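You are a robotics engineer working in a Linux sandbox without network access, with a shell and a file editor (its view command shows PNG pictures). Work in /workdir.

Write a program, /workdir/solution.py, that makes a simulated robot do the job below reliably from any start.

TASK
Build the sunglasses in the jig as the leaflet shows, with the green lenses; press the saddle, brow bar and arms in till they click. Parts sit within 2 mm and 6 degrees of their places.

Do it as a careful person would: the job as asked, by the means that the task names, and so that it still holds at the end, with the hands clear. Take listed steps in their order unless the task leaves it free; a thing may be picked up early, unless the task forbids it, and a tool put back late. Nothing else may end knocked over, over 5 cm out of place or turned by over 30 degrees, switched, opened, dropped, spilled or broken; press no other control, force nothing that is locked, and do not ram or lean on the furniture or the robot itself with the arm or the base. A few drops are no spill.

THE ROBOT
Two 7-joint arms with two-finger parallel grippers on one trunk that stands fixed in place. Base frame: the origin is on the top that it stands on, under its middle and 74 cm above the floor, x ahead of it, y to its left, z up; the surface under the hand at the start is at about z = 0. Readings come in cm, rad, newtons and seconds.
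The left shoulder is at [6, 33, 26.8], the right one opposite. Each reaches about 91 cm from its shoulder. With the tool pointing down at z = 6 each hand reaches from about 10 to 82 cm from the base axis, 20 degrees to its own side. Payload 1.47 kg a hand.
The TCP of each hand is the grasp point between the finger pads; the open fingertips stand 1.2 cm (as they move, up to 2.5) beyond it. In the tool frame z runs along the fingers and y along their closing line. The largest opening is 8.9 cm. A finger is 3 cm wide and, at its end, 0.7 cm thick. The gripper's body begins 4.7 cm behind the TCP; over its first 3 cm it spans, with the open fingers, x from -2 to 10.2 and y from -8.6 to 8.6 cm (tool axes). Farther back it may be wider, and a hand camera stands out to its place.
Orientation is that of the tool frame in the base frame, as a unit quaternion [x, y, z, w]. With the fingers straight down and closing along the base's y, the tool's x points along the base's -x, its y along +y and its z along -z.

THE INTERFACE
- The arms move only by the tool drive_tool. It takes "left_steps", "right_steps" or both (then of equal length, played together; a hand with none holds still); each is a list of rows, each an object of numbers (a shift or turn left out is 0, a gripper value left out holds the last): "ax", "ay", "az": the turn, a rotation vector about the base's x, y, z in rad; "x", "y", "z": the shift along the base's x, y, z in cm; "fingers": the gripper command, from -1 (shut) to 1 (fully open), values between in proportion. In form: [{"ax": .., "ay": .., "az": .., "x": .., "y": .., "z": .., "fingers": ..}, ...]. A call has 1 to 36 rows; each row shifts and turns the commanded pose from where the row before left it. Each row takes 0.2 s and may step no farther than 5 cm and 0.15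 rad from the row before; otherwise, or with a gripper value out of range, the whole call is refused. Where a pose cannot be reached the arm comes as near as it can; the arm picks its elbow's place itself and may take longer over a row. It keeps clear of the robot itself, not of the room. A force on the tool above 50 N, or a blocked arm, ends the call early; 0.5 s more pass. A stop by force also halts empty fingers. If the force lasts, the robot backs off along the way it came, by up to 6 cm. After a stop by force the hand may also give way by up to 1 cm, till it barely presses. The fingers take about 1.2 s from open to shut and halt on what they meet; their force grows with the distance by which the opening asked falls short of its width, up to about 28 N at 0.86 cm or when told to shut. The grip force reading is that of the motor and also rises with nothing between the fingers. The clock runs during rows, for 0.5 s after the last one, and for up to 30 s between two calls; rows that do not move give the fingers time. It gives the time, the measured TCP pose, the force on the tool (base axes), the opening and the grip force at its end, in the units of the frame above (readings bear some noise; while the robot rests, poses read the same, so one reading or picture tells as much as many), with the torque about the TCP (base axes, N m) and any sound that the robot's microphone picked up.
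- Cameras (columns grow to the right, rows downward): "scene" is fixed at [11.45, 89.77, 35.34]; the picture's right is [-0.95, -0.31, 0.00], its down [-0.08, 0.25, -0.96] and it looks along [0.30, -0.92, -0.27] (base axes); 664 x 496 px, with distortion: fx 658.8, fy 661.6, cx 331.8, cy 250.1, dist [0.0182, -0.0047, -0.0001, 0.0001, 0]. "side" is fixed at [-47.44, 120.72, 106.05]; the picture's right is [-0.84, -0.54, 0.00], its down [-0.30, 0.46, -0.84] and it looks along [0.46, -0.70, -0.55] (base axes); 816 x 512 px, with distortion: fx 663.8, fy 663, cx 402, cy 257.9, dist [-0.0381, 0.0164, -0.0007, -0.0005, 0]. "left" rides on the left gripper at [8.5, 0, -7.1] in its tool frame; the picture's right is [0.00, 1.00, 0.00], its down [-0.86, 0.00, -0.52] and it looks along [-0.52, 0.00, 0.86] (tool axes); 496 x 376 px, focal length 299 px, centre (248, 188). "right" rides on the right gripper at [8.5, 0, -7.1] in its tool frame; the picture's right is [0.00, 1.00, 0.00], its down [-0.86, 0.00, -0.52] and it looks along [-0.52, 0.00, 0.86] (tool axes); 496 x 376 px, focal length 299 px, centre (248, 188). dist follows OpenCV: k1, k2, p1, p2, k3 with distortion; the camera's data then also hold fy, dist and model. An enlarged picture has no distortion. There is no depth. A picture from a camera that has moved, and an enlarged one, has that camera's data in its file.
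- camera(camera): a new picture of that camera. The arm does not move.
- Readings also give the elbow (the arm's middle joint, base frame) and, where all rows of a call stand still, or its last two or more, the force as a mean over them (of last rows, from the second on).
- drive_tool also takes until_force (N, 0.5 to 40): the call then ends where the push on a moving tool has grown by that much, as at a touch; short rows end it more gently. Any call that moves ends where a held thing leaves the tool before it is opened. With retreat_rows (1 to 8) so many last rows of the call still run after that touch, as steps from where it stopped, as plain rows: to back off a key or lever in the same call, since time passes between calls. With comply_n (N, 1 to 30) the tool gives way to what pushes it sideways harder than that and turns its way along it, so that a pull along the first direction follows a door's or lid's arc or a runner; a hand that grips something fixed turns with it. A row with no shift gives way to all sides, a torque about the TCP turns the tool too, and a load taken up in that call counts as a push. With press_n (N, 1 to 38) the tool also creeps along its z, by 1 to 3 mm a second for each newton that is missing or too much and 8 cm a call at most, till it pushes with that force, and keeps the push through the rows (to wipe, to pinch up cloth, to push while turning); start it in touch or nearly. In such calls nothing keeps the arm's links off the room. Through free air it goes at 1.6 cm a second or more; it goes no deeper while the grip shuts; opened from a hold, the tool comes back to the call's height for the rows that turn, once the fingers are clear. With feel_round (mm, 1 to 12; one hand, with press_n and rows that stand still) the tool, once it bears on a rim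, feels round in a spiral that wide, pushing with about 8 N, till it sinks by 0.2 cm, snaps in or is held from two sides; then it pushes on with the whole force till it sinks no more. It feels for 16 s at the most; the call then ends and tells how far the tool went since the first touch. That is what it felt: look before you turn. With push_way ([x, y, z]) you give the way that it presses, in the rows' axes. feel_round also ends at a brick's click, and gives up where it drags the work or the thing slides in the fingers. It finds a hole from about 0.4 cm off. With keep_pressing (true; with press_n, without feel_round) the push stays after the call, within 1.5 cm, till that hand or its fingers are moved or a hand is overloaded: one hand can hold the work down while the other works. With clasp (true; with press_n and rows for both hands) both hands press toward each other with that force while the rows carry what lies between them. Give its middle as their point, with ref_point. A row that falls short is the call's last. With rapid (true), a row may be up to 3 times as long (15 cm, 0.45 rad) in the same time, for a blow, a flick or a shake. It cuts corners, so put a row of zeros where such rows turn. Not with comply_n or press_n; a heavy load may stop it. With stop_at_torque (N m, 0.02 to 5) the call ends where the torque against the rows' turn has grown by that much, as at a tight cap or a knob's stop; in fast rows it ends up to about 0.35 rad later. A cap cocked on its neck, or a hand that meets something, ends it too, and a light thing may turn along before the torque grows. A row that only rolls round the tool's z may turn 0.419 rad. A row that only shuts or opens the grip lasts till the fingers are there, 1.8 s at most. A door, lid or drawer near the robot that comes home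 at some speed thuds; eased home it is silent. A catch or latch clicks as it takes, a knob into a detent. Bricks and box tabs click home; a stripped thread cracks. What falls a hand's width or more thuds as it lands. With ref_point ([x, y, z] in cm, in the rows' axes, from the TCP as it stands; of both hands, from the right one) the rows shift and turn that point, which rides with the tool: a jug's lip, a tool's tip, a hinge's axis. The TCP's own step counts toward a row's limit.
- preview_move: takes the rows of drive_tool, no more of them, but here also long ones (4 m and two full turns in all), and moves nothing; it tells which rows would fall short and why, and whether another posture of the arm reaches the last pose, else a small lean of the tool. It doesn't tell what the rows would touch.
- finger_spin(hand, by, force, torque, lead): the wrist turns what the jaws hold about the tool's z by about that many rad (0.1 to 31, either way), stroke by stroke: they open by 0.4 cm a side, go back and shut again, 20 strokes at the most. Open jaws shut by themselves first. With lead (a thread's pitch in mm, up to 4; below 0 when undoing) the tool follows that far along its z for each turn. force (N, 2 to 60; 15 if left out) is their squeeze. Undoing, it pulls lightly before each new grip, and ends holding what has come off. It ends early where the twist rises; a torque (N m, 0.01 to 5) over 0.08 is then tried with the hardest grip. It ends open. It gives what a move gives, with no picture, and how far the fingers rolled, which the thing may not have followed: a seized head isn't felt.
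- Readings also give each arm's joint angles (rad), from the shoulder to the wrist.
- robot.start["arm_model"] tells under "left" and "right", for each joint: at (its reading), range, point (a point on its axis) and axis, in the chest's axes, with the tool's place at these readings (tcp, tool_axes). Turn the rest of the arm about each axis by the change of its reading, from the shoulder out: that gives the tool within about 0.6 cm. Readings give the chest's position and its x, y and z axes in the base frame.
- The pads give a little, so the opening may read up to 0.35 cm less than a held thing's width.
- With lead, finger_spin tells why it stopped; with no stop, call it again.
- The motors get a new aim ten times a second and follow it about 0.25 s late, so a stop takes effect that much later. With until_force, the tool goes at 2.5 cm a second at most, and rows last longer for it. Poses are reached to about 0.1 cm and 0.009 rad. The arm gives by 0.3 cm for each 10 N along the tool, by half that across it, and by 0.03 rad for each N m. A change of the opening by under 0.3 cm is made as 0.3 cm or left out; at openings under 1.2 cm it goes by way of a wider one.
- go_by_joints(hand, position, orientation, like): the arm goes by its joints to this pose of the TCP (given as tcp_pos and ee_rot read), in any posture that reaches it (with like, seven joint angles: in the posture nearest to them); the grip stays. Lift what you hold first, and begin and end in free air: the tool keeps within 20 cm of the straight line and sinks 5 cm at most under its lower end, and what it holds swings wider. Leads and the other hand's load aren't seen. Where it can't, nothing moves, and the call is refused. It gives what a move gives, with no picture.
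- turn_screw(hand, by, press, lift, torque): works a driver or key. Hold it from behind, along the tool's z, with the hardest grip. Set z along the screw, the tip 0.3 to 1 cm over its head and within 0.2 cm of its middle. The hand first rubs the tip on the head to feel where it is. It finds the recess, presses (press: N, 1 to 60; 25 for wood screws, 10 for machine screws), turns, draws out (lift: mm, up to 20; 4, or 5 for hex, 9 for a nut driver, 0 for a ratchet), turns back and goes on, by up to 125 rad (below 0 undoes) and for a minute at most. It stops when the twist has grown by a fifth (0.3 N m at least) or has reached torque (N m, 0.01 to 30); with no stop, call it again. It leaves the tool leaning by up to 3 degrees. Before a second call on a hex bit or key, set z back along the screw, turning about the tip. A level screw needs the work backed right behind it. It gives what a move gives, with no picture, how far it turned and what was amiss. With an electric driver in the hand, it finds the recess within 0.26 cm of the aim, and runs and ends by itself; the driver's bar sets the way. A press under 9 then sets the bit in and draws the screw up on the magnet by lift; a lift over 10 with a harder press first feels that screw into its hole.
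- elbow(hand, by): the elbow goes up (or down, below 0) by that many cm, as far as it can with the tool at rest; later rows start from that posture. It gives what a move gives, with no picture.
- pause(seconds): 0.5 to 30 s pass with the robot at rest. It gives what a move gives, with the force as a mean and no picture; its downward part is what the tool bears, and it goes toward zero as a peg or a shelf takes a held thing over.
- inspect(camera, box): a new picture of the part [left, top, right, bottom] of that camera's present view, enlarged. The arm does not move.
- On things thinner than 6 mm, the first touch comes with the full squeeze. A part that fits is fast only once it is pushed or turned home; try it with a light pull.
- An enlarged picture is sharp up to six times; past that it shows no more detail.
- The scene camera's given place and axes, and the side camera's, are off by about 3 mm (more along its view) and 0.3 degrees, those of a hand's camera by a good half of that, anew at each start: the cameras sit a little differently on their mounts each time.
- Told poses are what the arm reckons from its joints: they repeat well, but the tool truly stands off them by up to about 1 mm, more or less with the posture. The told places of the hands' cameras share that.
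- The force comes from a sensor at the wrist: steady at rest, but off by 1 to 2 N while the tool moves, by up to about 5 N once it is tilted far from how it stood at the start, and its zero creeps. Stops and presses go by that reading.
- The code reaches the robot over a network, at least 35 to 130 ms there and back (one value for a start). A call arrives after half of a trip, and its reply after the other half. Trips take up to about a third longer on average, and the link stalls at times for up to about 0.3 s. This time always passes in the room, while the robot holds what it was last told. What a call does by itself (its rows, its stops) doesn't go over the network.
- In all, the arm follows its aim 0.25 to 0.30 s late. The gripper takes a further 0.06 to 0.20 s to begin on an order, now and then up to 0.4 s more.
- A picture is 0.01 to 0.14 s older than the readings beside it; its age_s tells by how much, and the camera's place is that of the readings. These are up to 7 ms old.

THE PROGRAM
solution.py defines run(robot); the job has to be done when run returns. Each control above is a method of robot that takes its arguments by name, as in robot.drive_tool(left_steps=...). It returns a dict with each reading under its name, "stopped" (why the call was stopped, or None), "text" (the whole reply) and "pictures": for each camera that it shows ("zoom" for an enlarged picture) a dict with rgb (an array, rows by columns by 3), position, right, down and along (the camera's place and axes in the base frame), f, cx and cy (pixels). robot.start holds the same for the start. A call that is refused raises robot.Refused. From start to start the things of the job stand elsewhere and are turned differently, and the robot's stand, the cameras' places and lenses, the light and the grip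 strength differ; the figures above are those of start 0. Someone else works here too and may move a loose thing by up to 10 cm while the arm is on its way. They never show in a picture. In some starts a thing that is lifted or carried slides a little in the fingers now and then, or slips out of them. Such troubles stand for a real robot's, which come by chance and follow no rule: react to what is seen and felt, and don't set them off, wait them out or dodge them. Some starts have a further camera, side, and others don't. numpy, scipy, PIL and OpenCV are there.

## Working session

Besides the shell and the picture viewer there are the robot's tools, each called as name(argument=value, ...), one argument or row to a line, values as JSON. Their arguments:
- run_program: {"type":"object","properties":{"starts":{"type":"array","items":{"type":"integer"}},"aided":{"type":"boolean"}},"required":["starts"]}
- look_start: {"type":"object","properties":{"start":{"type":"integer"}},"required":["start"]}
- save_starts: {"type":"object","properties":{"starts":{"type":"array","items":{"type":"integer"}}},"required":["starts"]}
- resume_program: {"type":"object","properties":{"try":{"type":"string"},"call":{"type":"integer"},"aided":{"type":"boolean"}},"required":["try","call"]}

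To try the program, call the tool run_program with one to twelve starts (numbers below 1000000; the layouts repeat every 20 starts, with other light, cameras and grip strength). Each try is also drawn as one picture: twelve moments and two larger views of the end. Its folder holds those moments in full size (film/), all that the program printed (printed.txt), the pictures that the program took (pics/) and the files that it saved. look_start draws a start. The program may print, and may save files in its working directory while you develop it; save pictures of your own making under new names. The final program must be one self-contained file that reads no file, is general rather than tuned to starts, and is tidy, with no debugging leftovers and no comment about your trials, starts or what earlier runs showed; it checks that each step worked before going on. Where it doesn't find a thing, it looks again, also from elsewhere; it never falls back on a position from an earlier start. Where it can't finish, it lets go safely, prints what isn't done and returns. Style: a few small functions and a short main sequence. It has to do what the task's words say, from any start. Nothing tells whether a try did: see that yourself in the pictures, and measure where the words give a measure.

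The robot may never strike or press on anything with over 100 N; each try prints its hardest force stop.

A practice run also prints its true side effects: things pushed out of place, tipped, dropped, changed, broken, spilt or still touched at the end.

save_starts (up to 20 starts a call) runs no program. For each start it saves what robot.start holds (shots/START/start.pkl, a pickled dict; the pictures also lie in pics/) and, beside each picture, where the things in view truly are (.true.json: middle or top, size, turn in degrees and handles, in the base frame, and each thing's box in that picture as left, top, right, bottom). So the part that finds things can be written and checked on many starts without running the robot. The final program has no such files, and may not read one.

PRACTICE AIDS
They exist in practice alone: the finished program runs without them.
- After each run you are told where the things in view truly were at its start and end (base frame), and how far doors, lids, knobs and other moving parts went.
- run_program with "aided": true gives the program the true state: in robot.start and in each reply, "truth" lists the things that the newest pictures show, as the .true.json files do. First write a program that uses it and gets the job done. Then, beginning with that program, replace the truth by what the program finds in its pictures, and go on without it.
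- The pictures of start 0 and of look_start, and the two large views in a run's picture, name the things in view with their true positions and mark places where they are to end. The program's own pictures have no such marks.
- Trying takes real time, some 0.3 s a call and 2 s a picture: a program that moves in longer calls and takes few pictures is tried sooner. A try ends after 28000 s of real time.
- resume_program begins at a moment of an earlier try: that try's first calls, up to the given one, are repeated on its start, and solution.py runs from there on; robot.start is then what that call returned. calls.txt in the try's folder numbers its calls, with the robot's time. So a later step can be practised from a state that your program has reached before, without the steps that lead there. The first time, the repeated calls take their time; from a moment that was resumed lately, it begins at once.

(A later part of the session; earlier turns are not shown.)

```bash
cd /workdir && cat src/a_*.py src/b_*.py src/c_*.py
```

```text
import collections
import contextlib
import functools
import itertools
import re

import cv2
import numpy as np
from scipy.spatial.transform import Rotation

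SIDES = (1, -1)


# ---------------------------------------------------------------- poses (4 x 4, cm)

def shift(x=0.0, y=0.0, z=0.0):
    T = np.eye(4)
    T[:3, 3] = x, y, z
    return T


def turn(axis, degrees):
    T = np.eye(4)
    T[:3, :3] = Rotation.from_euler(axis, degrees, degrees=True).as_matrix()
    return T


def from_twist(v):
    """The pose (or poses) with that shift and rotation vector."""
    v = np.asarray(v, float)
    T = np.tile(np.eye(4), (*v.shape[:-1], 1, 1))
    T[..., :3, 3], T[..., :3, :3] = v[..., :3], Rotation.from_rotvec(v[..., 3:]).as_matrix()
    return T


def to_twist(T):
    return np.r_[T[:3, 3], Rotation.from_matrix(T[:3, :3]).as_rotvec()]


def inv(T):
    out = np.eye(4)
    out[:3, :3] = T[:3, :3].T
    out[:3, 3] = -T[:3, :3].T @ T[:3, 3]
    return out


def apply(T, points):
    moved = np.asarray(points, float) @ np.swapaxes(T[..., :3, :3], -1, -2)
    return moved + (T[:3, 3] if T.ndim == 2 else T[:, None, :3, 3])


def grid(*axes):
    return np.stack(np.meshgrid(*axes, indexing="ij"), -1).reshape(-1, len(axes))


def ramp(x, low, high):
    return np.clip((x - low) / (high - low), 0, 1)


def spread(points, count):
    """That many of the points, far apart from each other."""
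    chosen, far = [], np.full(len(points), np.inf)
    for _ in range(min(count, len(points))):
        chosen.append(points[far.argmax()])
        far = np.minimum(far, np.linalg.norm(points - chosen[-1], axis=1))
    return np.array(chosen)


def unit(v):
    return v / (np.linalg.norm(v, axis=-1, keepdims=True) + 1e-12)


def cross2(a, b):
    return a[..., 0] * b[..., 1] - a[..., 1] * b[..., 0]


# ---------------------------------------------------------------- solids

class Prism:
    """An outline in the x-z plane, drawn out from y0 to y1, with bevelled edges."""

    def __init__(self, outline, y0, y1, bevel=0.0):
        a = np.array(outline, float)
        self.a = a if cross2(a, np.roll(a, -1, 0)).sum() > 0 else a[::-1]
        self.d = np.roll(self.a, -1, 0) - self.a
        self.y0, self.y1, self.bevel = min(y0, y1), max(y0, y1), bevel
        self.low = np.insert(a.min(0), 1, self.y0)
        self.high = np.insert(a.max(0), 1, self.y1)
        self.corners = np.r_[np.insert(a, 1, y0, 1), np.insert(a, 1, y1, 1)]

    def covers(self, q):
        """Which of the x-z points lie within the outline."""
        r = q[:, None] - self.a
        spans = (r[..., 1] < 0) != (r[..., 1] < self.d[:, 1])
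        return (spans & ((cross2(self.d, r) > 0) == (self.d[:, 1] > 0))).sum(1) % 2 == 1

    def distance(self, p):
        """The points' distances from the surface, below zero within it."""
        q = p[:, ::2]
        r = q[:, None] - self.a
        t = np.clip((r * self.d).sum(2) / (self.d ** 2).sum(1), 0, 1)
        flat = np.linalg.norm(r - t[..., None] * self.d, axis=2).min(1) * np.where(self.covers(q), -1, 1)
        deep = np.maximum(self.y0 - p[:, 1], p[:, 1] - self.y1)
        return np.hypot(np.maximum(flat, 0), np.maximum(deep, 0)) + np.minimum(np.maximum(flat, deep), 0)

    def hides(self, p, eye):
        """Which of the points the prism hides from the eye."""
        ray = eye - p + 1e-9
        t0, t1 = (self.low - p) / ray, (self.high - p) / ray
        enter = np.maximum(np.minimum(t0, t1).max(1), 0)
        leave = np.minimum(np.maximum(t0, t1).min(1), 1)
        hit = enter < leave
        if hit.any():
            q = (p + (enter[:, None] + 1e-6) * ray)[hit, ::2]
            way = ((leave - enter)[:, None] * ray)[hit, None, ::2]
            r = self.a - q[:, None]
            det = cross2(way, self.d) + 1e-12
            s, t = cross2(r, self.d) / det, cross2(r, way) / det
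            hit[hit] = self.covers(q) | ((s > 0) & (s < 1) & (t >= 0) & (t <= 1)).any(1)
        return hit

    def edges(self):
        """Each convex edge: its two ends and the normals of the faces that meet in it."""
        normals = unit(np.c_[self.d[:, 1], 0 * self.d[:, 0], -self.d[:, 0]])
        for i, ((x, z), (dx, dz)) in enumerate(zip(self.a, self.d)):
            for y, side in (self.y0, -1), (self.y1, 1):
                yield (x, y, z), (x + dx, y, z + dz), normals[i], (0, side, 0)
            if cross2(self.d[i - 1], self.d[i]) > 0:
                yield (x, self.y0, z), (x, self.y1, z), normals[i - 1], normals[i]


def box(x0, x1, y0, y1, z0, z1, bevel=0.0):
    return Prism([(x0, z0), (x1, z0), (x1, z1), (x0, z1)], y0, y1, bevel)


def within(points, solid, margin):
    """Those of the points that lie in the solid's bounding box, widened by the margin."""
    for axis in 2, 1, 0:
        points = points[(points[:, axis] > solid.low[axis] - margin) & (points[:, axis] < solid.high[axis] + margin)]
    return points


def mirrored(half):
    return half + [(-x, z) for x, z in half[::-1] if x]


class Shape:
    """A solid made of prisms, with points along its edges and along the lines drawn on it."""

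    def __init__(self, prisms, spacing, colour=None, lines=()):
        self.prisms, self.colour = prisms, colour
        rows = [(*edge, prism.bevel) for prism in prisms for edge in prism.edges()]
        rows += [(a, b, normal, normal, 0.0) for a, b, normal in lines]
        samples = []
        for a, b, n1, n2, bevel in rows:
            a, way = np.array(a, float), np.subtract(b, a)
            count = max(1, round(np.linalg.norm(way) / spacing))
            samples += [np.r_[a + way * (k + 0.5) / count, unit(way), n1, n2, bevel] for k in range(count)]
        s = np.array(samples)
        p, n1, n2 = s[:, :3], s[:, 6:9], s[:, 9:12]
        drawn = (n1 * n2).sum(1) > 0.99999
        bare = (self.distance(p + 0.02 * n1 - 0.012 * n2) > 0) & (self.distance(p + 0.02 * n2 - 0.012 * n1) > 0)
        s, self.drawn = s[bare | drawn], drawn[bare | drawn]
        self.points, self.tangents, self.n1, self.n2, self.bevel = s[:, :3], s[:, 3:6], s[:, 6:9], s[:, 9:12], s[:, 12]
        self.low, self.high = self.points.min(0), self.points.max(0)
        self.middle = (self.low + self.high) / 2
        self.radius = np.linalg.norm(self.points - self.middle, axis=1).max()
        self.sweep = np.array([np.linalg.norm(np.delete(self.points - self.middle, i, 1), axis=1).max() for i in range(3)])
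        ways = grid(*[(-1, 0, 1)] * 3) / (self.high - self.low)
        self.hull = self.points[np.unique((self.points @ ways.T).argmax(0))]

    def distance(self, p):
        return np.min([prism.distance(p) for prism in self.prisms], axis=0)

    def gap(self, p, limit):
        """The least distance of the points from the solid, up to the limit."""
        p = within(p, self, abs(limit) + 0.1)
        for prism in self.prisms if len(p) else ():
            if len(near := within(p, prism, abs(limit))):
                limit = prism.distance(near).min(initial=limit)
        return limit

    def hides(self, p, eye):
        return np.any([prism.hides(p, eye) for prism in self.prisms], axis=0)

    def outline(self, eye):
        """The edge points that face the eye: places, tangents, outward directions, and which are contours."""
        sight = unit(eye - self.points)
        f1, f2 = (sight * self.n1).sum(1), (sight * self.n2).sum(1)
        contour = (f1 > 0) != (f2 > 0)
        sharp = (self.n1 * self.n2).sum(1) < 0.6
        crease = (np.minimum(f1, f2) > 0.15) & (self.drawn | sharp)
        out = unit(np.cross(self.tangents, sight))
        out *= np.sign((out * (self.n1 + self.n2)).sum(1) + 1e-9)[:, None]
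        first = (out * self.n1).sum(1) < (out * self.n2).sum(1)
        inset = np.where(contour[:, None], np.where(first[:, None], self.n1, self.n2), (self.n1 + self.n2) / 2)
        points = self.points - (self.bevel * sharp)[:, None] * inset
        use = (contour | crease) & (np.abs((sight * self.tangents).sum(1)) < 0.95)
        return points[use], self.points[use] + 0.015 * (self.n1 + self.n2)[use], self.tangents[use], out[use], contour[use]


# ---------------------------------------------------------------- the things of the job
# In the jig, a thing's x runs to the robot's right, its y away from the robot and its z up.

def socket(x0, x1, y0, y1, z):
    corners = [(x0, y0, z), (x1, y0, z), (x1, y1, z), (x0, y1, z)]
    return [(corners[i - 1], corners[i], (0, 0, 1)) for i in range(4)]


def jig_shape():
    prisms = [box(-10, 10, -8.48, 8.48, 0.2, 1.3)]
    for s in 1, -1:
        prisms += [box(s * 6.6, s * 8.03, -7, -3.95, 1.3, 4.52), box(s * 7.34, s * 8.03, -7, -3.95, 4.52, 4.84),
                   box(s * 6.6, s * 7.34, -7, -6.39, 4.52, 4.84), box(s * 6.6, s * 7.34, -4.56, -3.95, 4.52, 4.84),
                   box(s * 2.2, s * 4.6, -7, -6.39, 1.3, 2.32), box(s * 2.2, s * 4.6, -5.61, -5, 1.3, 2.32),
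                   box(s * 6.1, s * 7.6, 1.6, 2.4, 1.3, 5.8, 0.03)]
    return Shape(prisms, 0.3)


def board_shape(holders):
    return Shape([box(-12.5, 12.5, -12.5, 12.5, 0, 1.2)] + [box(*sides, 1.2, top) for *sides, top in holders], 0.3)


def front_shape():
    notch = [(0, 3.41), (0.49, 3.41), (0.49, 3.8)]
    opening = [(1.15, 3.8), (1.17, 3.2), (1.26, 2.55), (1.49, 1.91), (1.72, 1.32), (1.92, 1.0), (2.31, 0.79), (2.9, 0.64),
               (3.6, 0.61), (4.41, 0.67), (5.04, 0.93), (5.32, 1.29), (5.52, 1.99), (5.69, 2.7), (5.7, 3.8)]
    groove = [(0.92, 3.8), (0.94, 3.17), (1.04, 2.49), (1.5, 1.2), (1.77, 0.82), (2.23, 0.57), (2.87, 0.41), (3.6, 0.38),
              (4.47, 0.45), (5.18, 0.75), (5.53, 1.19), (5.92, 2.67), (5.93, 3.8)]
    outside = [(7.3, 3.8), (7.3, 2.7), (6.42, 2.7), (6.27, 2.51), (5.87, 1.06), (5.67, 0.67), (5.29, 0.35), (4.6, 0.08),
               (3.6, 0), (2.5, 0.07), (1.84, 0.32), (1.39, 0.65), (1.09, 1.27), (0.66, 2.52), (0.52, 2.7), (0, 2.7)]
    face = mirrored(notch + opening + outside)
    prisms = [Prism(face, -0.345, -0.13, 0.03), Prism(face, 0.13, 0.345, 0.03), Prism(mirrored(notch + groove + outside), -0.13, 0.13)]
    lines = socket(-0.23, 0.23, -0.13, 0.13, 3.41)
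    for s in 1, -1:
        prisms.append(box(s * 6.4, s * 7.3, 0.345, 1.4, 2.72, 3.79, 0.03))
        lines += socket(s * 6.57, s * 7.03, -0.13, 0.13, 3.8) + socket(s * 6.67, s * 7.03, 0.6, 1.15, 3.79)
    return Shape(prisms, 0.15, "orange", lines)


def lens_shape():
    """Its nose side, which is cut away more, lies toward -x."""
    outline = [(-2.32, 3.79), (-2.48, 3.63), (-2.47, 2.95), (-2.34, 2.0), (-1.77, 0.57), (-1.56, 0.37), (-0.91, 0.07), (-0.56, 0),
               (0.69, 0), (1.0, 0.04), (1.79, 0.36), (1.97, 0.58), (2.1, 0.85), (2.43, 2.05), (2.48, 2.35), (2.48, 3.63), (2.32, 3.79)]
    return Shape([Prism(outline, -0.11, 0.11, 0.04)], 0.12, "green")


def saddle_shape():
    body = [(0.45, 0.385), (0.54, -0.5), (1.29, -2.0), (1.2, -2.3), (0.955, -2.235), (0.25, -0.895), (0, -0.79)]
    return Shape([Prism(mirrored(body), 0.39, 0.91, 0.03), box(-0.45, 0.45, -0.34, 0.39, 0, 0.385, 0.03),
                  box(-0.2, 0.2, -0.11, 0.11, -0.44, 0)], 0.08, "orange")


def brow_shape():
    half = [(0, 0.82), (1.6, 1.01), (3.4, 1.16), (4.7, 1.16), (6.2, 1.1), (7.3, 0.99), (7.3, 0)]
    pegs = [box(s * 6.6, s * 7.0, -0.11, 0.11, -0.65, 0) for s in (1, -1)]
    return Shape([Prism(mirrored(half), -0.35, 0.35, 0.03)] + pegs, 0.12, "black")


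def temple_shape():
    """Its own x runs from the peg to the ear piece."""
    side = [(-0.45, 0), (2.48, 0), (4.99, 0.27), (8.9, 0.27), (10.38, -0.17), (12.69, -1.85), (13.25, -1.5), (13.12, -1.29),
            (10.86, 0.31), (9.07, 0.82), (-0.45, 0.97)]
    return Shape([Prism(side, -0.22, 0.22, 0.04), box(-0.25, 0.25, -0.155, 0.155, -0.62, 0)], 0.12, "black")


def finger_reach(width):
    """How far the fingertips stand beyond the TCP at this opening."""
    return np.sqrt(5.47 ** 2 - (width / 2 - 0.935) ** 2) - 3.03


def finger_prisms(width):
    tip, prisms = finger_reach(width), []
    for s in 1, -1:
        for half, end, corner, inner, outer in (1.5, tip - 0.1, 0.3, 0, 0.1), (1.6, tip, 0.35, 0.1, 0.65), (0.85, tip - 0.8, 0.6, 0.65, 1.32):
            rounded = [(half, tip - 3.9), (half, end - corner), (half - 0.3 * corner, end - 0.3 * corner), (half - corner, end)]
            prisms.append(Prism(mirrored(rounded), s * (width / 2 + inner), s * (width / 2 + outer)))
    return prisms


def palm_prisms(width):
    """The hand behind the fingers: knuckles and body, without the camera."""
    root, y = finger_reach(width) - 3.9, width / 2
    knuckles = [box(-1.45, 1.45, s * (y + 0.1), s * (y + 1.8), -5, root) for s in (1, -1)]
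    links = [box(-0.8, 0.8, s * y, s * (5 + 0.8 * y), -10.5, root - 1.6) for s in (1, -1)]
    return knuckles + links + [Prism([(-2.1, -4.7), (2.6, -4.7), (3.8, -15), (-3.8, -15)], -5.3, 5.3), box(-6, -3.5, -1.7, 1.7, -12.5, -8)]


@functools.lru_cache
def hand_shape(width, camera=True):
    bracket = Prism([(3.5, -13), (11, -10.5), (11, -6.3), (7, -6.3), (3.5, -11.5)], -1.8, 1.8)
    return Shape(finger_prisms(width) + palm_prisms(width) + [bracket] * camera, 0.3)


LEAFLET = Shape([Prism([(0, 0), (19.3, 0), (19.3, 26.5)], -21, 21)], 1.0)
CAMERA = shift(8.53, -0.07, -7.07) @ turn("y", -31.23) @ turn("z", 90)
DOWN = turn("y", 180)
JIG, FRONT, LENS, SADDLE, BROW, TEMPLE = jig_shape(), front_shape(), lens_shape(), saddle_shape(), brow_shape(), temple_shape()
JIG_TOP, JIG_POSTS = Shape([box(-9.7, 9.7, -8.2, 8.2, 1.3, 1.4)], 3), Shape(JIG.prisms[1:], 1)
LEFT_BOARD = board_shape([(-0.7, 0.7, 8.1, 8.8, 4.1)] + [(s * 3.8, s * 5.2, -0.5, 1.4, 3.0) for s in (1, -1)]
                         + [(s * 2.4, s * 4.45, y, y + 0.6, 2.1) for s in (1, -1) for y in (-8.55, -7.15)])
RIGHT_BOARD = board_shape([(-11.1, -5.3, y - 0.7, y + 0.7, 2.3) for y in (-8.85, -3.05, 2.75, 8.55)]
                          + [(x - 0.85, x + 0.85, y, y + 1, top) for x in (2, 8.2) for y, top in ((-5.4, 4.1), (1.2, 4.2))])


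# ---------------------------------------------------------------- fitting shapes to pictures

MAT_LEVELS = (5.02, 5.1, 4.96)


class Body:
    """A pose, with the shape that stands there and how far (cm, rad) a fit may take it from the first guess."""

    def __init__(self, shape, T, give=None):
        self.shape, self.T, self.guess = shape, T, T
        self.give = None if give is None else np.array(give, float)


class View:
    """A picture with its camera, corrected by the mount's error and by the arm's own."""

    def __init__(self, picture, mount, cast, hands):
        self.rgb, self.f, self.cast, self.hands = picture["rgb"], picture["f"], cast, hands
        self.centre = np.array([picture["cx"], picture["cy"]]) - 0.5
        self.told = shift(*picture["position"])
        axes = np.array([picture["right"], picture["down"], picture["along"]]).T
        self.told[:3, :3] = Rotation.from_matrix(axes).as_matrix()
        self.mount, self.slop = mount, Body(None, np.eye(4), [0.05] * 3 + [0.002] * 3)
        self.tones = cv2.GaussianBlur(np.sqrt(self.rgb.astype(np.float32) + 8), (0, 0), 0.8)

    @property
    def T(self):
        return self.told @ self.mount.T @ self.slop.T

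    def project(self, points):
        q = apply(inv(self.T), points)
        return q[..., :2] / np.maximum(q[..., 2:], 0.1) * self.f + self.centre

    def inside(self, uv, margin=3):
        return (uv >= margin).all(-1) & (uv < np.array(self.rgb.shape[1::-1]) - margin).all(-1)

    def rays(self, uv):
        return unit(np.c_[(np.atleast_2d(uv) - self.centre) / self.f, np.ones(np.size(uv) // 2)]) @ self.T[:3, :3].T

    def on_level(self, uv, z):
        """Where the pixels' rays come to that height."""
        rays, eye = self.rays(uv), self.T[:3, 3]
        return eye + rays * (z - eye[2]) / np.minimum(rays[:, 2:], -1e-3)

    def scale(self, point):
        """Pixels per cm at the point."""
        return self.f / np.linalg.norm(point - self.T[:3, 3])

    def covered(self, bodies, grow=3):
        """The pixels that the bodies may take up."""
        mask = np.zeros(self.rgb.shape[:2], np.uint8)
        for body in bodies:
            for prism in body.shape.prisms:
                corners = apply(body.T, prism.corners)
                if apply(inv(self.T), corners)[:, 2].min() > 0.5:
                    cv2.fillConvexPoly(mask, cv2.convexHull(self.project(corners).astype(np.int32)), 1)
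        return cv2.dilate(mask, np.ones((2 * grow + 1,) * 2, np.uint8)) > 0

    def fingers(self):
        return self.covered(self.hands, 1)

    def levels(self):
        return np.log(cv2.GaussianBlur(self.rgb.astype(np.float32), (0, 0), 1) + 6)

    def find_cast(self):
        """How the camera tints and brightens the strip of mat in front of the robot."""
        uv = self.project(grid(np.arange(12, 18.0), np.arange(-40, 45.0), (0,)))
        levels = sample(self.levels, uv[None, self.inside(uv)])[0]
        return (np.median(levels - levels[:, 1:2], axis=0) + np.median(levels[:, 1]) - MAT_LEVELS).astype(np.float32)

    def colours(self):
        """For each colour of the job, how well each pixel matches it, from 0 to 1."""
        r, g, b = (self.levels - self.cast).transpose(2, 0, 1)
        red, green = r - g, 2 * g - r - b
        dark = ramp(np.maximum(r, g), 4.7, 4.3) * ramp(green, 0.3, 0.18) * ramp(red, 0.35, 0.22) * ramp(red, -0.05, 0.01)
        glossy = ramp(green, 0.15, 0.09) * ramp(r - b, 0.38, 0.28)
        return {"orange": ramp(red - 0.12 * np.maximum(5 - g, 0), 0.26, 0.38),
                "green": ramp(green, 0.36, 0.5) * ramp(red, 0.2, 0.1) * ramp(r, 5.0, 4.7),
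                "black": np.maximum(dark, 0.6 * glossy),
                "mat": ramp(green, 0.08, 0.15) * ramp(red, 0.06, 0.0)}

    def lookup(self, image, points):
        """The image's values where the points (two axes of them) show, and 0 outside the picture."""
        uv = self.project(points)
        return sample(image.astype(np.float32), uv) * self.inside(uv, 0)


def sample(image, uv):
    return cv2.remap(image, uv.astype(np.float32), None, cv2.INTER_LINEAR, borderMode=cv2.BORDER_REPLICATE)


def hidden(points, eye, bodies):
    """Which of the points the bodies hide from the eye."""
    out = np.zeros(len(points), bool)
    for body in bodies:
        out |= body.shape.hides(apply(inv(body.T), points), apply(inv(body.T), eye))
    return out


class Sighting:
    """The visible edge points of a body in a view, with the picture's edge strength across each."""

    def __init__(self, view, body, scene, reach):
        self.view, self.body = view, body
        eye = view.T[:3, 3]
        points, probes, tangents, out, contour = body.shape.outline(apply(inv(body.T), eye))
        seen = view.inside(view.project(apply(body.T, points)))
        if body.shape.colour == "black":
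            seen &= view.lookup(view.fingers, apply(body.T, points)[None])[0] == 0
        seen[seen] = ~hidden(apply(body.T, probes[seen]), eye, (*scene, *view.hands))
        self.points, self.contour = points[seen], contour[seen]
        if len(self.points) == 0:
            return
        self.uv = view.project(apply(body.T, self.points))
        along = unit(view.project(apply(body.T, self.points + 0.01 * tangents[seen])) - self.uv)
        self.normal = along[:, ::-1] * [1, -1]
        outward = view.project(apply(body.T, self.points + 0.01 * out[seen])) - self.uv
        self.normal *= np.sign((self.normal * outward).sum(1) + 1e-12)[:, None]
        self.scale = view.scale(apply(body.T, self.points.mean(0)))
        span = int(2.5 * reach * self.scale) + 5
        self.steps = np.arange(-span, span + 1.0)
        line = self.uv[:, None] + self.steps[:, None] * self.normal[:, None]
        side = min(2.0, 0.03 * self.scale) * along[:, None]
        tones = sum(sample(view.tones, line + k * side) for k in (-1, 0, 1)) / 3
        slope = np.linalg.norm(np.gradient(tones, axis=1), axis=2)
        peak = slope >= 0.7 * cv2.dilate(slope, np.ones((1, 7), np.uint8))
        self.strength = np.where(peak, slope ** 2 / (slope + 0.4), 0) * np.clip(slope / 0.12 - 0.5, 0, 1)
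        if body.shape.colour:
            inner = sample(view.colours[body.shape.colour], line - max(2.0, 0.05 * self.scale) * self.normal[:, None])
            self.strength *= np.where(self.contour[:, None], 0.2 + 0.8 * inner, 1)

    def pull(self, reach):
        """How far (pixels) each point lies from the picture's edge, how much that counts, and its gradient in space."""
        camera = apply(inv(self.view.T) @ self.body.T, self.points)
        now = ((camera[:, :2] / camera[:, 2:] * self.view.f + self.view.centre - self.uv) * self.normal).sum(1)
        width = max(reach * self.scale, 1.0)
        off = self.steps - now[:, None]
        votes = self.strength * np.exp(-0.5 * (off / width) ** 2)
        total = votes.sum(1) + 1e-9
        weight = total / (total + 0.15) * np.where(self.contour, 1.0, 0.5)
        slope = np.c_[self.normal, -(self.normal * camera[:, :2]).sum(1) / camera[:, 2]] * self.view.f / camera[:, 2:]
        return (votes * off).sum(1) / total, weight, slope, camera


def fit(views, bodies, blockers=(), reaches=(0.2, 0.1, 0.05, 0.025), cameras=()):
    """Move the bodies and camera corrections that have some give till the edges lie on those in the pictures."""
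    free = [b for b in (*bodies, *cameras) if b.give is not None]
    column = {id(b): slice(6 * i, 6 * i + 6) for i, b in enumerate(free)}
    for reach in reaches:
        sightings = [Sighting(v, b, (*bodies, *blockers), reach) for v in views for b in bodies]
        sightings = [s for s in sightings if len(s.points)]
        for _ in range(6):
            H = np.diag(np.concatenate([b.give ** -2.0 for b in free]))
            g = -H @ np.concatenate([to_twist(inv(b.guess) @ b.T) for b in free])
            for s in sightings:
                gap, weight, slope, camera = s.pull(reach)
                local = slope @ (inv(s.view.T) @ s.body.T)[:3, :3]
                J = np.zeros((len(gap), len(g)))
                if id(s.body) in column:
                    J[:, column[id(s.body)]] = np.c_[local, np.cross(s.points, local)]
                for correction in s.view.mount, s.view.slop:
                    if id(correction) in column:
                        J[:, column[id(correction)]] = -np.c_[slope, np.cross(camera, slope)]
                weight = weight / (2.0 + reach * s.scale) ** 2
                H += J.T @ (J * weight[:, None])
                g += J.T @ (gap * weight)
            step = np.linalg.solve(H, g)
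            for b in free:
                b.T = b.T @ from_twist(step[column[id(b)]])
    return sightings


def support(sightings, body, combine):
    """The share of the body's contour that lies on edges in the pictures, combined over the views."""
    shares = []
    for s in sightings:
        if s.body is body and s.contour.sum() > 15:
            gap, weight, _, _ = s.pull(0.03)
            shares.append((weight / (1 + (gap / max(0.025 * s.scale, 1)) ** 2))[s.contour].mean())
    return combine(shares) if shares else 0.0
```

```bash
cd /workdir && cat src/d_*.py src/e_*.py src/f_*.py
```

```text
# ---------------------------------------------------------------- the arm's joints

class Chain:
    """The arm's kinematics, for many postures at once."""

    def __init__(self, model, chest):
        self.at, self.range = np.array(model["at"]), np.array(model["range"])
        self.points, self.axes = np.array(model["point"]) + chest, unit(np.array(model["axis"]))
        self.tool = shift(*(model["tcp"] + chest))
        self.tool[:3, :3] = Rotation.from_matrix(np.array(model["tool_axes"]).T).as_matrix()
        self.skew = np.cross(np.eye(3), self.axes[:, None])
        self.range[5, 0] = 0.0  # the wrist never flips over

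    def forward(self, q):
        """Tool poses, and a point on each joint's axis with that axis."""
        q = np.atleast_2d(q) - self.at
        R, p = np.tile(np.eye(3), (len(q), 1, 1)), np.zeros((len(q), 3))
        points, axes = [], []
        for angle, point, axis, K in zip(q.T[..., None, None], self.points, self.axes, self.skew):
            points.append(R @ point + p)
            axes.append(R @ axis)
            R = R @ (np.eye(3) + np.sin(angle) * K + (1 - np.cos(angle)) * K @ K)
            p = points[-1] - R @ point
        T = np.tile(np.eye(4), (len(q), 1, 1))
        T[:, :3, :3], T[:, :3, 3] = R, p
        return T @ self.tool, np.stack(points, 1), np.stack(axes, 1)

    def solve(self, goal, q, rounds=25):
        """The postures nearest to q that reach the goal, and which of them are good."""
        q = np.array(np.atleast_2d(q), float)
        for _ in range(rounds):
            T, points, axes = self.forward(q)
            error = np.c_[(goal[:3, 3] - T[:, :3, 3]) / 30,
                          Rotation.from_matrix(goal[:3, :3] @ T[:, :3, :3].transpose(0, 2, 1)).as_rotvec()]
            if np.abs(error).max() < 1e-3:
                break
            J = np.concatenate([np.cross(axes, T[:, None, :3, 3] - points) / 30, axes], 2)
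            step = (J @ np.linalg.solve(J.transpose(0, 2, 1) @ J + 0.002 * np.eye(6), error[..., None]))[..., 0]
            q += step / np.maximum(1, np.abs(step).max(1, keepdims=True) / 0.6)
        q = (q - self.range.mean(1) + np.pi) % (2 * np.pi) + self.range.mean(1) - np.pi
        return q, (np.abs(error).max(1) < 3e-3) & (self.slack(q) > 0.08)

    def slack(self, q):
        return np.minimum(q - self.range[:, 0], self.range[:, 1] - q).min(1)

    def postures(self, goal):
        """A spread of elbow-up postures that reach the goal."""
        wrist = goal[:3, 3] - 25 * goal[:3, 2] - self.points[0]
        heading = np.arctan2(wrist[1], wrist[0]) * self.axes[0, 2]
        seeds = np.array([[heading - swing, lean, swing, 2.2, roll, 1.0, 0]
                          for swing in (-1.2, -0.8, -0.4, 0, 0.4, 0.8, 1.2) for lean in (-0.7, 0.3) for roll in (-1.2, 0, 1.2)])
        T, _, axes = self.forward(seeds)
        seeds[:, 6] = np.arctan2((np.cross(T[:, :3, 0], goal[:3, 0]) * axes[:, 6]).sum(1), T[:, :3, 0] @ goal[:3, 0])
        q, good = self.solve(goal, seeds)
        return q[good]

    def spheres(self, q):
        """Tool poses, and balls round the links from the upper arm to the flange: centres and radii."""
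        T, points, axes = self.forward(q)
        shoulder, upper, elbow, wrist, flange = (points[:, i] for i in (1, 2, 3, 4, 6))
        bend = wrist + axes[:, 4] * ((elbow - wrist) * axes[:, 4]).sum(1, keepdims=True)
        outward = -self.axes[0, 2] * axes
        balls = [(shoulder - 7 * outward[:, 1], 6.5), (0.65 * shoulder + 0.35 * upper - 5 * outward[:, 1], 6),
                 (0.35 * shoulder + 0.65 * upper, 5.5), (0.5 * upper + 0.5 * elbow, 7), (elbow + 7.5 * outward[:, 3], 5.5),
                 (0.85 * bend + 0.15 * wrist + 5 * outward[:, 3], 5.5), (0.6 * bend + 0.4 * wrist, 5), (0.4 * bend + 0.6 * wrist, 5),
                 (0.2 * bend + 0.8 * wrist + 4 * outward[:, 5], 5), (wrist + 5.5 * outward[:, 5], 5), (wrist, 5.5),
                 (flange - 9 * T[:, :3, 2], 5.8), (flange - 3 * T[:, :3, 2], 5), (flange + 3 * T[:, :3, 2], 5.5)]
        return T, np.stack([centre for centre, _ in balls], 1), np.array([radius for _, radius in balls])


# ---------------------------------------------------------------- the hands

WIDE_OPEN = 8.87


class Trouble(Exception):
    """A step did not work out."""


class Hand:
    """One arm with its gripper and camera."""

    def __init__(self, cell, side):
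        self.cell, self.side, self.sign = cell, side, 1 if side == "left" else -1
        self.chain = Chain(cell.now["arm_model"][side], np.array(cell.now["chest position"]))
        self.mount = Body(None, np.eye(4), [0.2] * 3 + [0.003] * 3)
        self.aim, self.asked, self.cast, self.shunned = self.T, 0, 0, []

    @property
    def T(self):
        T = shift(*self.cell.now[self.side + "_tcp_pos"])
        T[:3, :3] = Rotation.from_quat(self.cell.now[self.side + "_ee_rot"]).as_matrix()
        return T

    @property
    def joints(self):
        return np.array(self.cell.now[self.side + "_joint angles"])

    @property
    def width(self):
        return self.cell.now[self.side + "_width"]

    @property
    def force(self):
        return np.array(self.cell.now[self.side + "_ft_force"])

    @property
    def empty(self):
        return self.width < self.asked + 0.1

    @property
    def other(self):
        return self.cell.hands[self.side == "left"]

    @property
    def part(self):
        return next((part for part in self.cell.parts if part.base is self), None)

    def check_hold(self, stopped):
        part = self.part
        if part and (self.empty or "held thing left" in (stopped or "")):
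            part.rest_on(None, part.T)
            raise Trouble(f"the {part.name} slipped out of the fingers")

    def drive(self, poses, width=None, **options):
        """One row to each pose; tells why the call stopped, if it did."""
        rows = []
        for T in poses:
            step = np.r_[T[:3, 3] - self.aim[:3, 3], to_twist(T @ inv(self.aim))[3:]]
            rows.append(dict(zip(("x", "y", "z", "ax", "ay", "az"), map(float, step))))
            if width is not None:
                rows[-1]["fingers"] = float(np.clip(2 * width / WIDE_OPEN - 1, -1, 1))
            self.aim = T
        stopped = self.cell.act("drive_tool", **{self.side + "_steps": rows}, **options)
        if stopped or "press_n" in options:
            self.aim = self.T
        self.check_hold(stopped)
        return stopped

    def move(self, goal, step=2.0, **options):
        """Go straight to the goal, that many cm a row."""
        way, swing = goal[:3, 3] - self.aim[:3, 3], to_twist(goal @ inv(self.aim))[3:]
        count = int(np.clip(np.ceil(max(np.linalg.norm(way) / step, np.linalg.norm(swing) / 0.1)), 1, 36))
        shares = np.arange(1, count + 1)[:, None] / count
        poses = from_twist(shares * np.r_[0, 0, 0, swing]) @ self.aim
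        poses[:, :3, 3] = self.aim[:3, 3] + shares * way
        return self.drive(poses, **options)

    def settle(self, goal, point):
        """Nudge the aim till a point that rides with the tool truly stands where the goal would put it, seen from above."""
        local = apply(inv(goal), point)
        for _ in range(4):
            if np.abs(apply(self.T, local) - point)[..., :2].max() > 0.04:
                self.drive([goal @ inv(self.T) @ self.aim])

    def push(self, force, depth, idle):
        """Bear straight down till a click, that force beyond the idle one, or that depth; then ease off."""
        clicks, start = self.cell.clicks, self.T[:3, 3]
        for _ in range(20):
            felt, moved = self.force - idle, self.T[:3, 3] - start
            step = 0.025 * (felt - [0, 0, min(felt[2] + 7, force + 3)]) - moved * [0.6, 0.6, 0]
            if self.cell.clicks > clicks or felt[2] > force or moved[2] < -depth or self.drive([shift(*step) @ self.aim]):
                break
        self.drive([self.T])

    def tread(self, goal, force):
        """Go to the goal and a little farther, till the fingertips bear on what lies under them."""
        roll = np.degrees(np.arctan(-goal[2, 1] / goal[2, 2]))
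        over = goal @ turn("x", roll if abs(roll) < 4 else 0) @ shift(z=-0.4)
        self.move(over, 0.5, until_force=4)
        for _ in range(2):
            self.drive([over @ inv(self.T) @ self.aim])
        idle = self.force
        for _ in range(6):
            lack = force - (idle - self.force) @ goal[:3, 2]
            if lack < 1 or self.drive([self.aim @ shift(z=min(0.2, 0.025 * lack + 0.03))]):
                break

    def feel_for_hole(self, idle):
        self.drive([self.aim] * 3, press_n=float(10 + idle[2]), push_way=[0, 0, -1], feel_round=2)
        self.drive([self.T])

    def grip(self, width):
        self.asked = width
        self.drive([self.aim], width)

    def jump(self, goal, q):
        quaternion = Rotation.from_matrix(goal[:3, :3]).as_quat()
        stopped = self.cell.act("go_by_joints", hand=self.side, position=goal[:3, 3].tolist(),
                                 orientation=quaternion.tolist(), like=q.tolist())
        self.aim = self.T if stopped else goal
        self.check_hold(stopped)
        if stopped:
            raise Trouble(f"the {self.side} arm was stopped on its way: {stopped}")

    def view(self, picture):
        return View(picture, self.mount, self.cast, self.cell.grippers())

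    def picture(self):
        return self.view(self.cell.ask("camera", camera=self.side)["pictures"][self.side])

    def zoom(self, points, margin):
        """An enlarged picture that takes in the points."""
        camera = apply(inv(self.T @ CAMERA @ self.mount.T), points)
        depth, size = np.maximum(camera[:, 2:], 5), np.array([248, 188])
        uv = np.clip(camera[:, :2] / depth * 299, -size, size)
        half = size * np.clip(((np.ptp(uv, axis=0) / 2 + margin * 299 / depth.min()) / size).max(), 1 / 6, 1)
        middle = size + np.clip((uv.min(0) + uv.max(0)) / 2, half - size, size - half)
        frame = [int(round(v)) for v in (*(middle - half), *(middle + half))]
        return self.view(self.cell.ask("inspect", camera=self.side, box=frame)["pictures"]["zoom"])


def viewpoint(target, distance, heading, pitch, lift=0):
    """The tool pose whose camera sees the target along this heading and pitch, lift degrees off its axis, away from the fingers."""
    eye = apply(shift(*target) @ turn("z", heading) @ turn("y", pitch), [-distance, 0, 0])
    return shift(*eye) @ turn("z", heading) @ turn("y", pitch - lift - 58.77) @ DOWN @ shift(*-CAMERA[:3, 3])


# ---------------------------------------------------------------- getting about

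TRAVEL_HEIGHT = 7.3
MAST_LEAN = 0.26


def hand_balls(width, load=None):
    """Balls (x, y, z, radius) round the hand, and round the points of its load, in the tool's axes."""
    y, tip = width / 2, finger_reach(width)
    balls = [(0, 0, -10, 5.8), (8.9, 0, -8.4, 2.8), (-4.5, 0, -10, 2.8)]
    for s in 1, -1:
        balls += [(0, s * (y + 0.3), tip - 1.4, 1.9), (0, s * (y + 1), tip - 4, 2), (0, s * (3 + 0.8 * y), -6, 2.8)]
    return np.array(balls + [(*p, 0.6) for p in (() if load is None else load)])


def present_balls(hand):
    return hand_balls(hand.width, hand.part and apply(hand.part.relative, hand.part.shape.hull))


def arm_balls(hand, q, balls):
    T, centres, radii = hand.chain.spheres(q)
    return np.concatenate([centres, apply(T, balls[:, :3])], 1), np.r_[radii, balls[:, 3]]


def above(T, balls):
    """The pose straight over T at which the hand is high enough to travel."""
    return shift(z=max(0, TRAVEL_HEIGHT + 0.4 - (apply(T, balls[:, :3])[:, 2] - balls[:, 3]).min())) @ T


def room_gap(hand, q, balls, neighbour, floor=TRAVEL_HEIGHT):
    """For each posture, what is left (cm) beyond the needed distance from the room and from the rest of the robot."""
    cell = hand.cell
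    centres, radii = arm_balls(hand, q, balls)
    x, y, z = centres.transpose(2, 0, 1)
    gaps = [y - radii - cell.right_wall - 2.5, cell.far_wall - x - radii - 2, 10 * (z - radii - floor),
            np.hypot(x + MAST_LEAN * (z - 9), y) - radii - np.where(z < 22, 9, 6)]
    if cell.leaflet:
        gaps.append(LEAFLET.distance(apply(inv(cell.leaflet.T), centres.reshape(-1, 3))).reshape(x.shape) - radii - 1.5)
    for sx, sy, sz in hand.chain.points[0], hand.other.chain.points[0]:
        gaps.append((np.linalg.norm([x - sx, y - sy, np.maximum(z - sz - 3, 0)], axis=0) - radii - 7)[:, 6:])
    if neighbour:
        apart = np.linalg.norm(centres[:, :, None] - neighbour[0][0], axis=3) - radii[:, None] - neighbour[1]
        gaps.append((apart - np.where(np.maximum(radii[:, None], neighbour[1]) > 4, 2.0, 0.5)).min(2))
    return np.min([gap.min(1) for gap in gaps], axis=0)


def other_arm(hand, sink=0):
    """The balls round the other arm, as it stands and when its hand has gone down by that much."""
    centres, radii = arm_balls(hand.other, hand.other.joints, present_balls(hand.other))
    return (np.concatenate([centres, centres[:, 9:] - [0, 0, sink]], 1), np.r_[radii, radii[9:]]) if sink else (centres, radii)


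def parking(hand):
    """The pose and posture high over the hand's own side, from where its camera sees that half of the table."""
    return lookout(hand, 30 if hand.side == "left" else -18 if hand.cell.right_wall > -57 else -25)


@functools.lru_cache
def lookout(hand, y):
    T = viewpoint([37, y, 0], 51, 15 * hand.sign, 72)
    q = hand.chain.postures(T)
    return T, q[awkwardness(hand, q, 3 * room_gap(hand, q, hand_balls(WIDE_OPEN), None) - 3).argmin()]


def parked_arm(hand):
    return arm_balls(hand, parking(hand)[1], hand_balls(WIDE_OPEN))


def awkwardness(hand, q, gap):
    near_limits, twisted_wrist = np.maximum(0.45 - hand.chain.slack(q), 0), ramp(np.abs(q[:, 4]), 1.4, 2.4)
    shunned = sum(np.abs(q - posture).max(1) < 0.25 for posture in hand.shunned)
    return 0.3 * np.abs(q[:, 2]) + 3 * near_limits + twisted_wrist + 2 * shunned + 0.25 * np.maximum(3 - gap, 0)


def choose_posture(hand, poses, balls, neighbour=None):
    """The cost and joints of the best posture at the first pose from which straight moves reach the later ones, or None.

    The other arm counts as parked, unless its balls are given."""
    q = later = hand.chain.postures(poses[0])
    if len(q) == 0:
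        return None
    gap = room_gap(hand, q, balls, neighbour or parked_arm(hand.other))
    cost = np.where(gap > 0, awkwardness(hand, q, gap), np.inf)
    for T in poses[1:]:
        before = later
        later, reached = hand.chain.solve(T, before)
        gap = room_gap(hand, later, balls, None, floor=-9)
        good = reached & (gap > 0) & (np.abs(later - before).max(1) < 0.9)
        cost = np.maximum(cost, np.where(good, awkwardness(hand, later, gap), np.inf))
    best = np.argmin(cost + 0.05 * np.abs(q - hand.joints).sum(1))
    return (cost[best], q[best]) if np.isfinite(cost[best]) else None


def cheapest(options, judge):
    """Options begin with a cost; judge adds to it and gives a result, or None. Returns the best total and result, or None."""
    best = None
    for cost, *option in sorted(options, key=lambda entry: entry[0]):
        if best and cost > best[0] - 0.2:
            break
        verdict = judge(*option)
        if verdict and (best is None or cost + verdict[0] < best[0]):
            best = cost + verdict[0], verdict[1]
    return best


def routes(hand, goal):
    """Lists of postures that lead freely to the goal posture, short ones first."""
    start, rng, balls, neighbour = hand.joints, np.random.default_rng(0), present_balls(hand), other_arm(hand)

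    def between(share, lift):
        q = start + share * (goal - start)
        return q + lift * (np.array([q[0], -0.5, q[2], 2.2, 0, 1.4, q[6]]) - q)

    def is_free(a, b):
        s = np.linspace(0, 1, int(8 + 12 * np.abs(b - a).max()))[:, None]
        p = hand.chain.forward(a + s * (b - a))[0][:, :3, 3]
        if np.linalg.norm(p - (p[0] + s * (p[-1] - p[0])), axis=1).max() > 16 or p[:, 2].min() < min(p[0, 2], p[-1, 2]) - 3.5:
            return False
        if hand.part and p[:, 0].max() > max(p[0, 0], p[-1, 0], 44) + 2:
            return False
        gap = room_gap(hand, a + s * (b - a), balls, neighbour)
        return gap.min() > min(0, gap[0] - 0.3) and gap[-1] > -0.3

    options = [[]] + [[between(share, lift) for share in shares] for shares in ([0.5], [0.3, 0.7], [0, 1]) for lift in (0, 0.3, 0.7)]
    for k in range(600):
        options.append([between(share, 0.8 * rng.random()) + rng.normal(0, 0.1 + k / 1200, 7) for share in np.sort(rng.random(1 + k % 3))])
    for stops in options:
        path = [start, *stops, goal]
        if all(hand.chain.slack(q[None])[0] > 0.1 for q in stops) and all(map(is_free, path, path[1:])):
            yield stops


def follow_a_route(hand, goal, q):
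    """Tells whether the robot accepted one of the routes to the goal."""
    for attempt in range(5):
        stops = next(itertools.islice(routes(hand, q), attempt, None), None)
        if stops is None:
            break
        with contextlib.suppress(hand.cell.robot.Refused):
            for stop in stops:
                hand.jump(hand.chain.forward(stop)[0][0], stop)
            hand.jump(goal, q)
            return True
    return False


def travel(hand, *poses, q=None):
    """Go through free air to the first pose, in a posture that keeps the arm clear there and at the later poses."""
    for _ in range(3):
        if q is None:
            choice = choose_posture(hand, poses, present_balls(hand), other_arm(hand))
            if choice is None:
                raise Trouble(f"the {hand.side} hand cannot reach a pose")
            q = choice[1]
        if follow_a_route(hand, poses[0], q):
            return
        hand.shunned.append(q)
        q = None
    raise Trouble(f"the {hand.side} arm found no way")


def rise(hand):
    """Go straight up to the height for travel."""
    goal = above(hand.aim, present_balls(hand))
    if goal[2, 3] > hand.aim[2, 3] + 0.3:
        hand.move(goal, 1.5)


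def park(hand):
    rise(hand)
    goal, q = parking(hand)
    if np.abs(goal - hand.aim).max() > 0.05:
        travel(hand, goal, q=q)
    if not hand.part and hand.width < WIDE_OPEN - 0.5:
        hand.grip(WIDE_OPEN)


def park_both(cell):
    try:
        park(cell.hands[0])
    except Trouble:
        park(cell.hands[1])
    for hand in cell.hands:
        park(hand)


def go_and_face(hand, points, headings, pitch, distance, blockers=(), sink=0):
    """Go where the hand's camera sees the points freely, as nearly as may be along one of the headings; returns the heading."""
    target, balls, neighbour, options = (points.min(0) + points.max(0)) / 2, present_balls(hand), other_arm(hand, sink), []
    for heading in range(0, 360, 12):
        off = np.abs((heading - np.array(headings) + 180) % 360 - 180).min()
        for steeper in (0, 12, 25) if off < 80 else ():
            T = viewpoint(target, distance, heading, pitch + steeper, 6)
            options.append((off / 35 + steeper / 20, T, heading))

    def judge(T, heading):
        choice = choose_posture(hand, [T], balls, neighbour)
        return choice and (choice[0] + 4 * hidden(points, (T @ CAMERA)[:3, 3], blockers).mean(), (T, choice[1], heading))

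    while best := cheapest(options, judge):
        T, q, heading = best[1]
        if follow_a_route(hand, T, q):
            return heading
        options = [option for option in options if abs((option[2] - heading + 180) % 360 - 180) > 30]
    raise Trouble(f"the {hand.side} hand has no view of a place")
```

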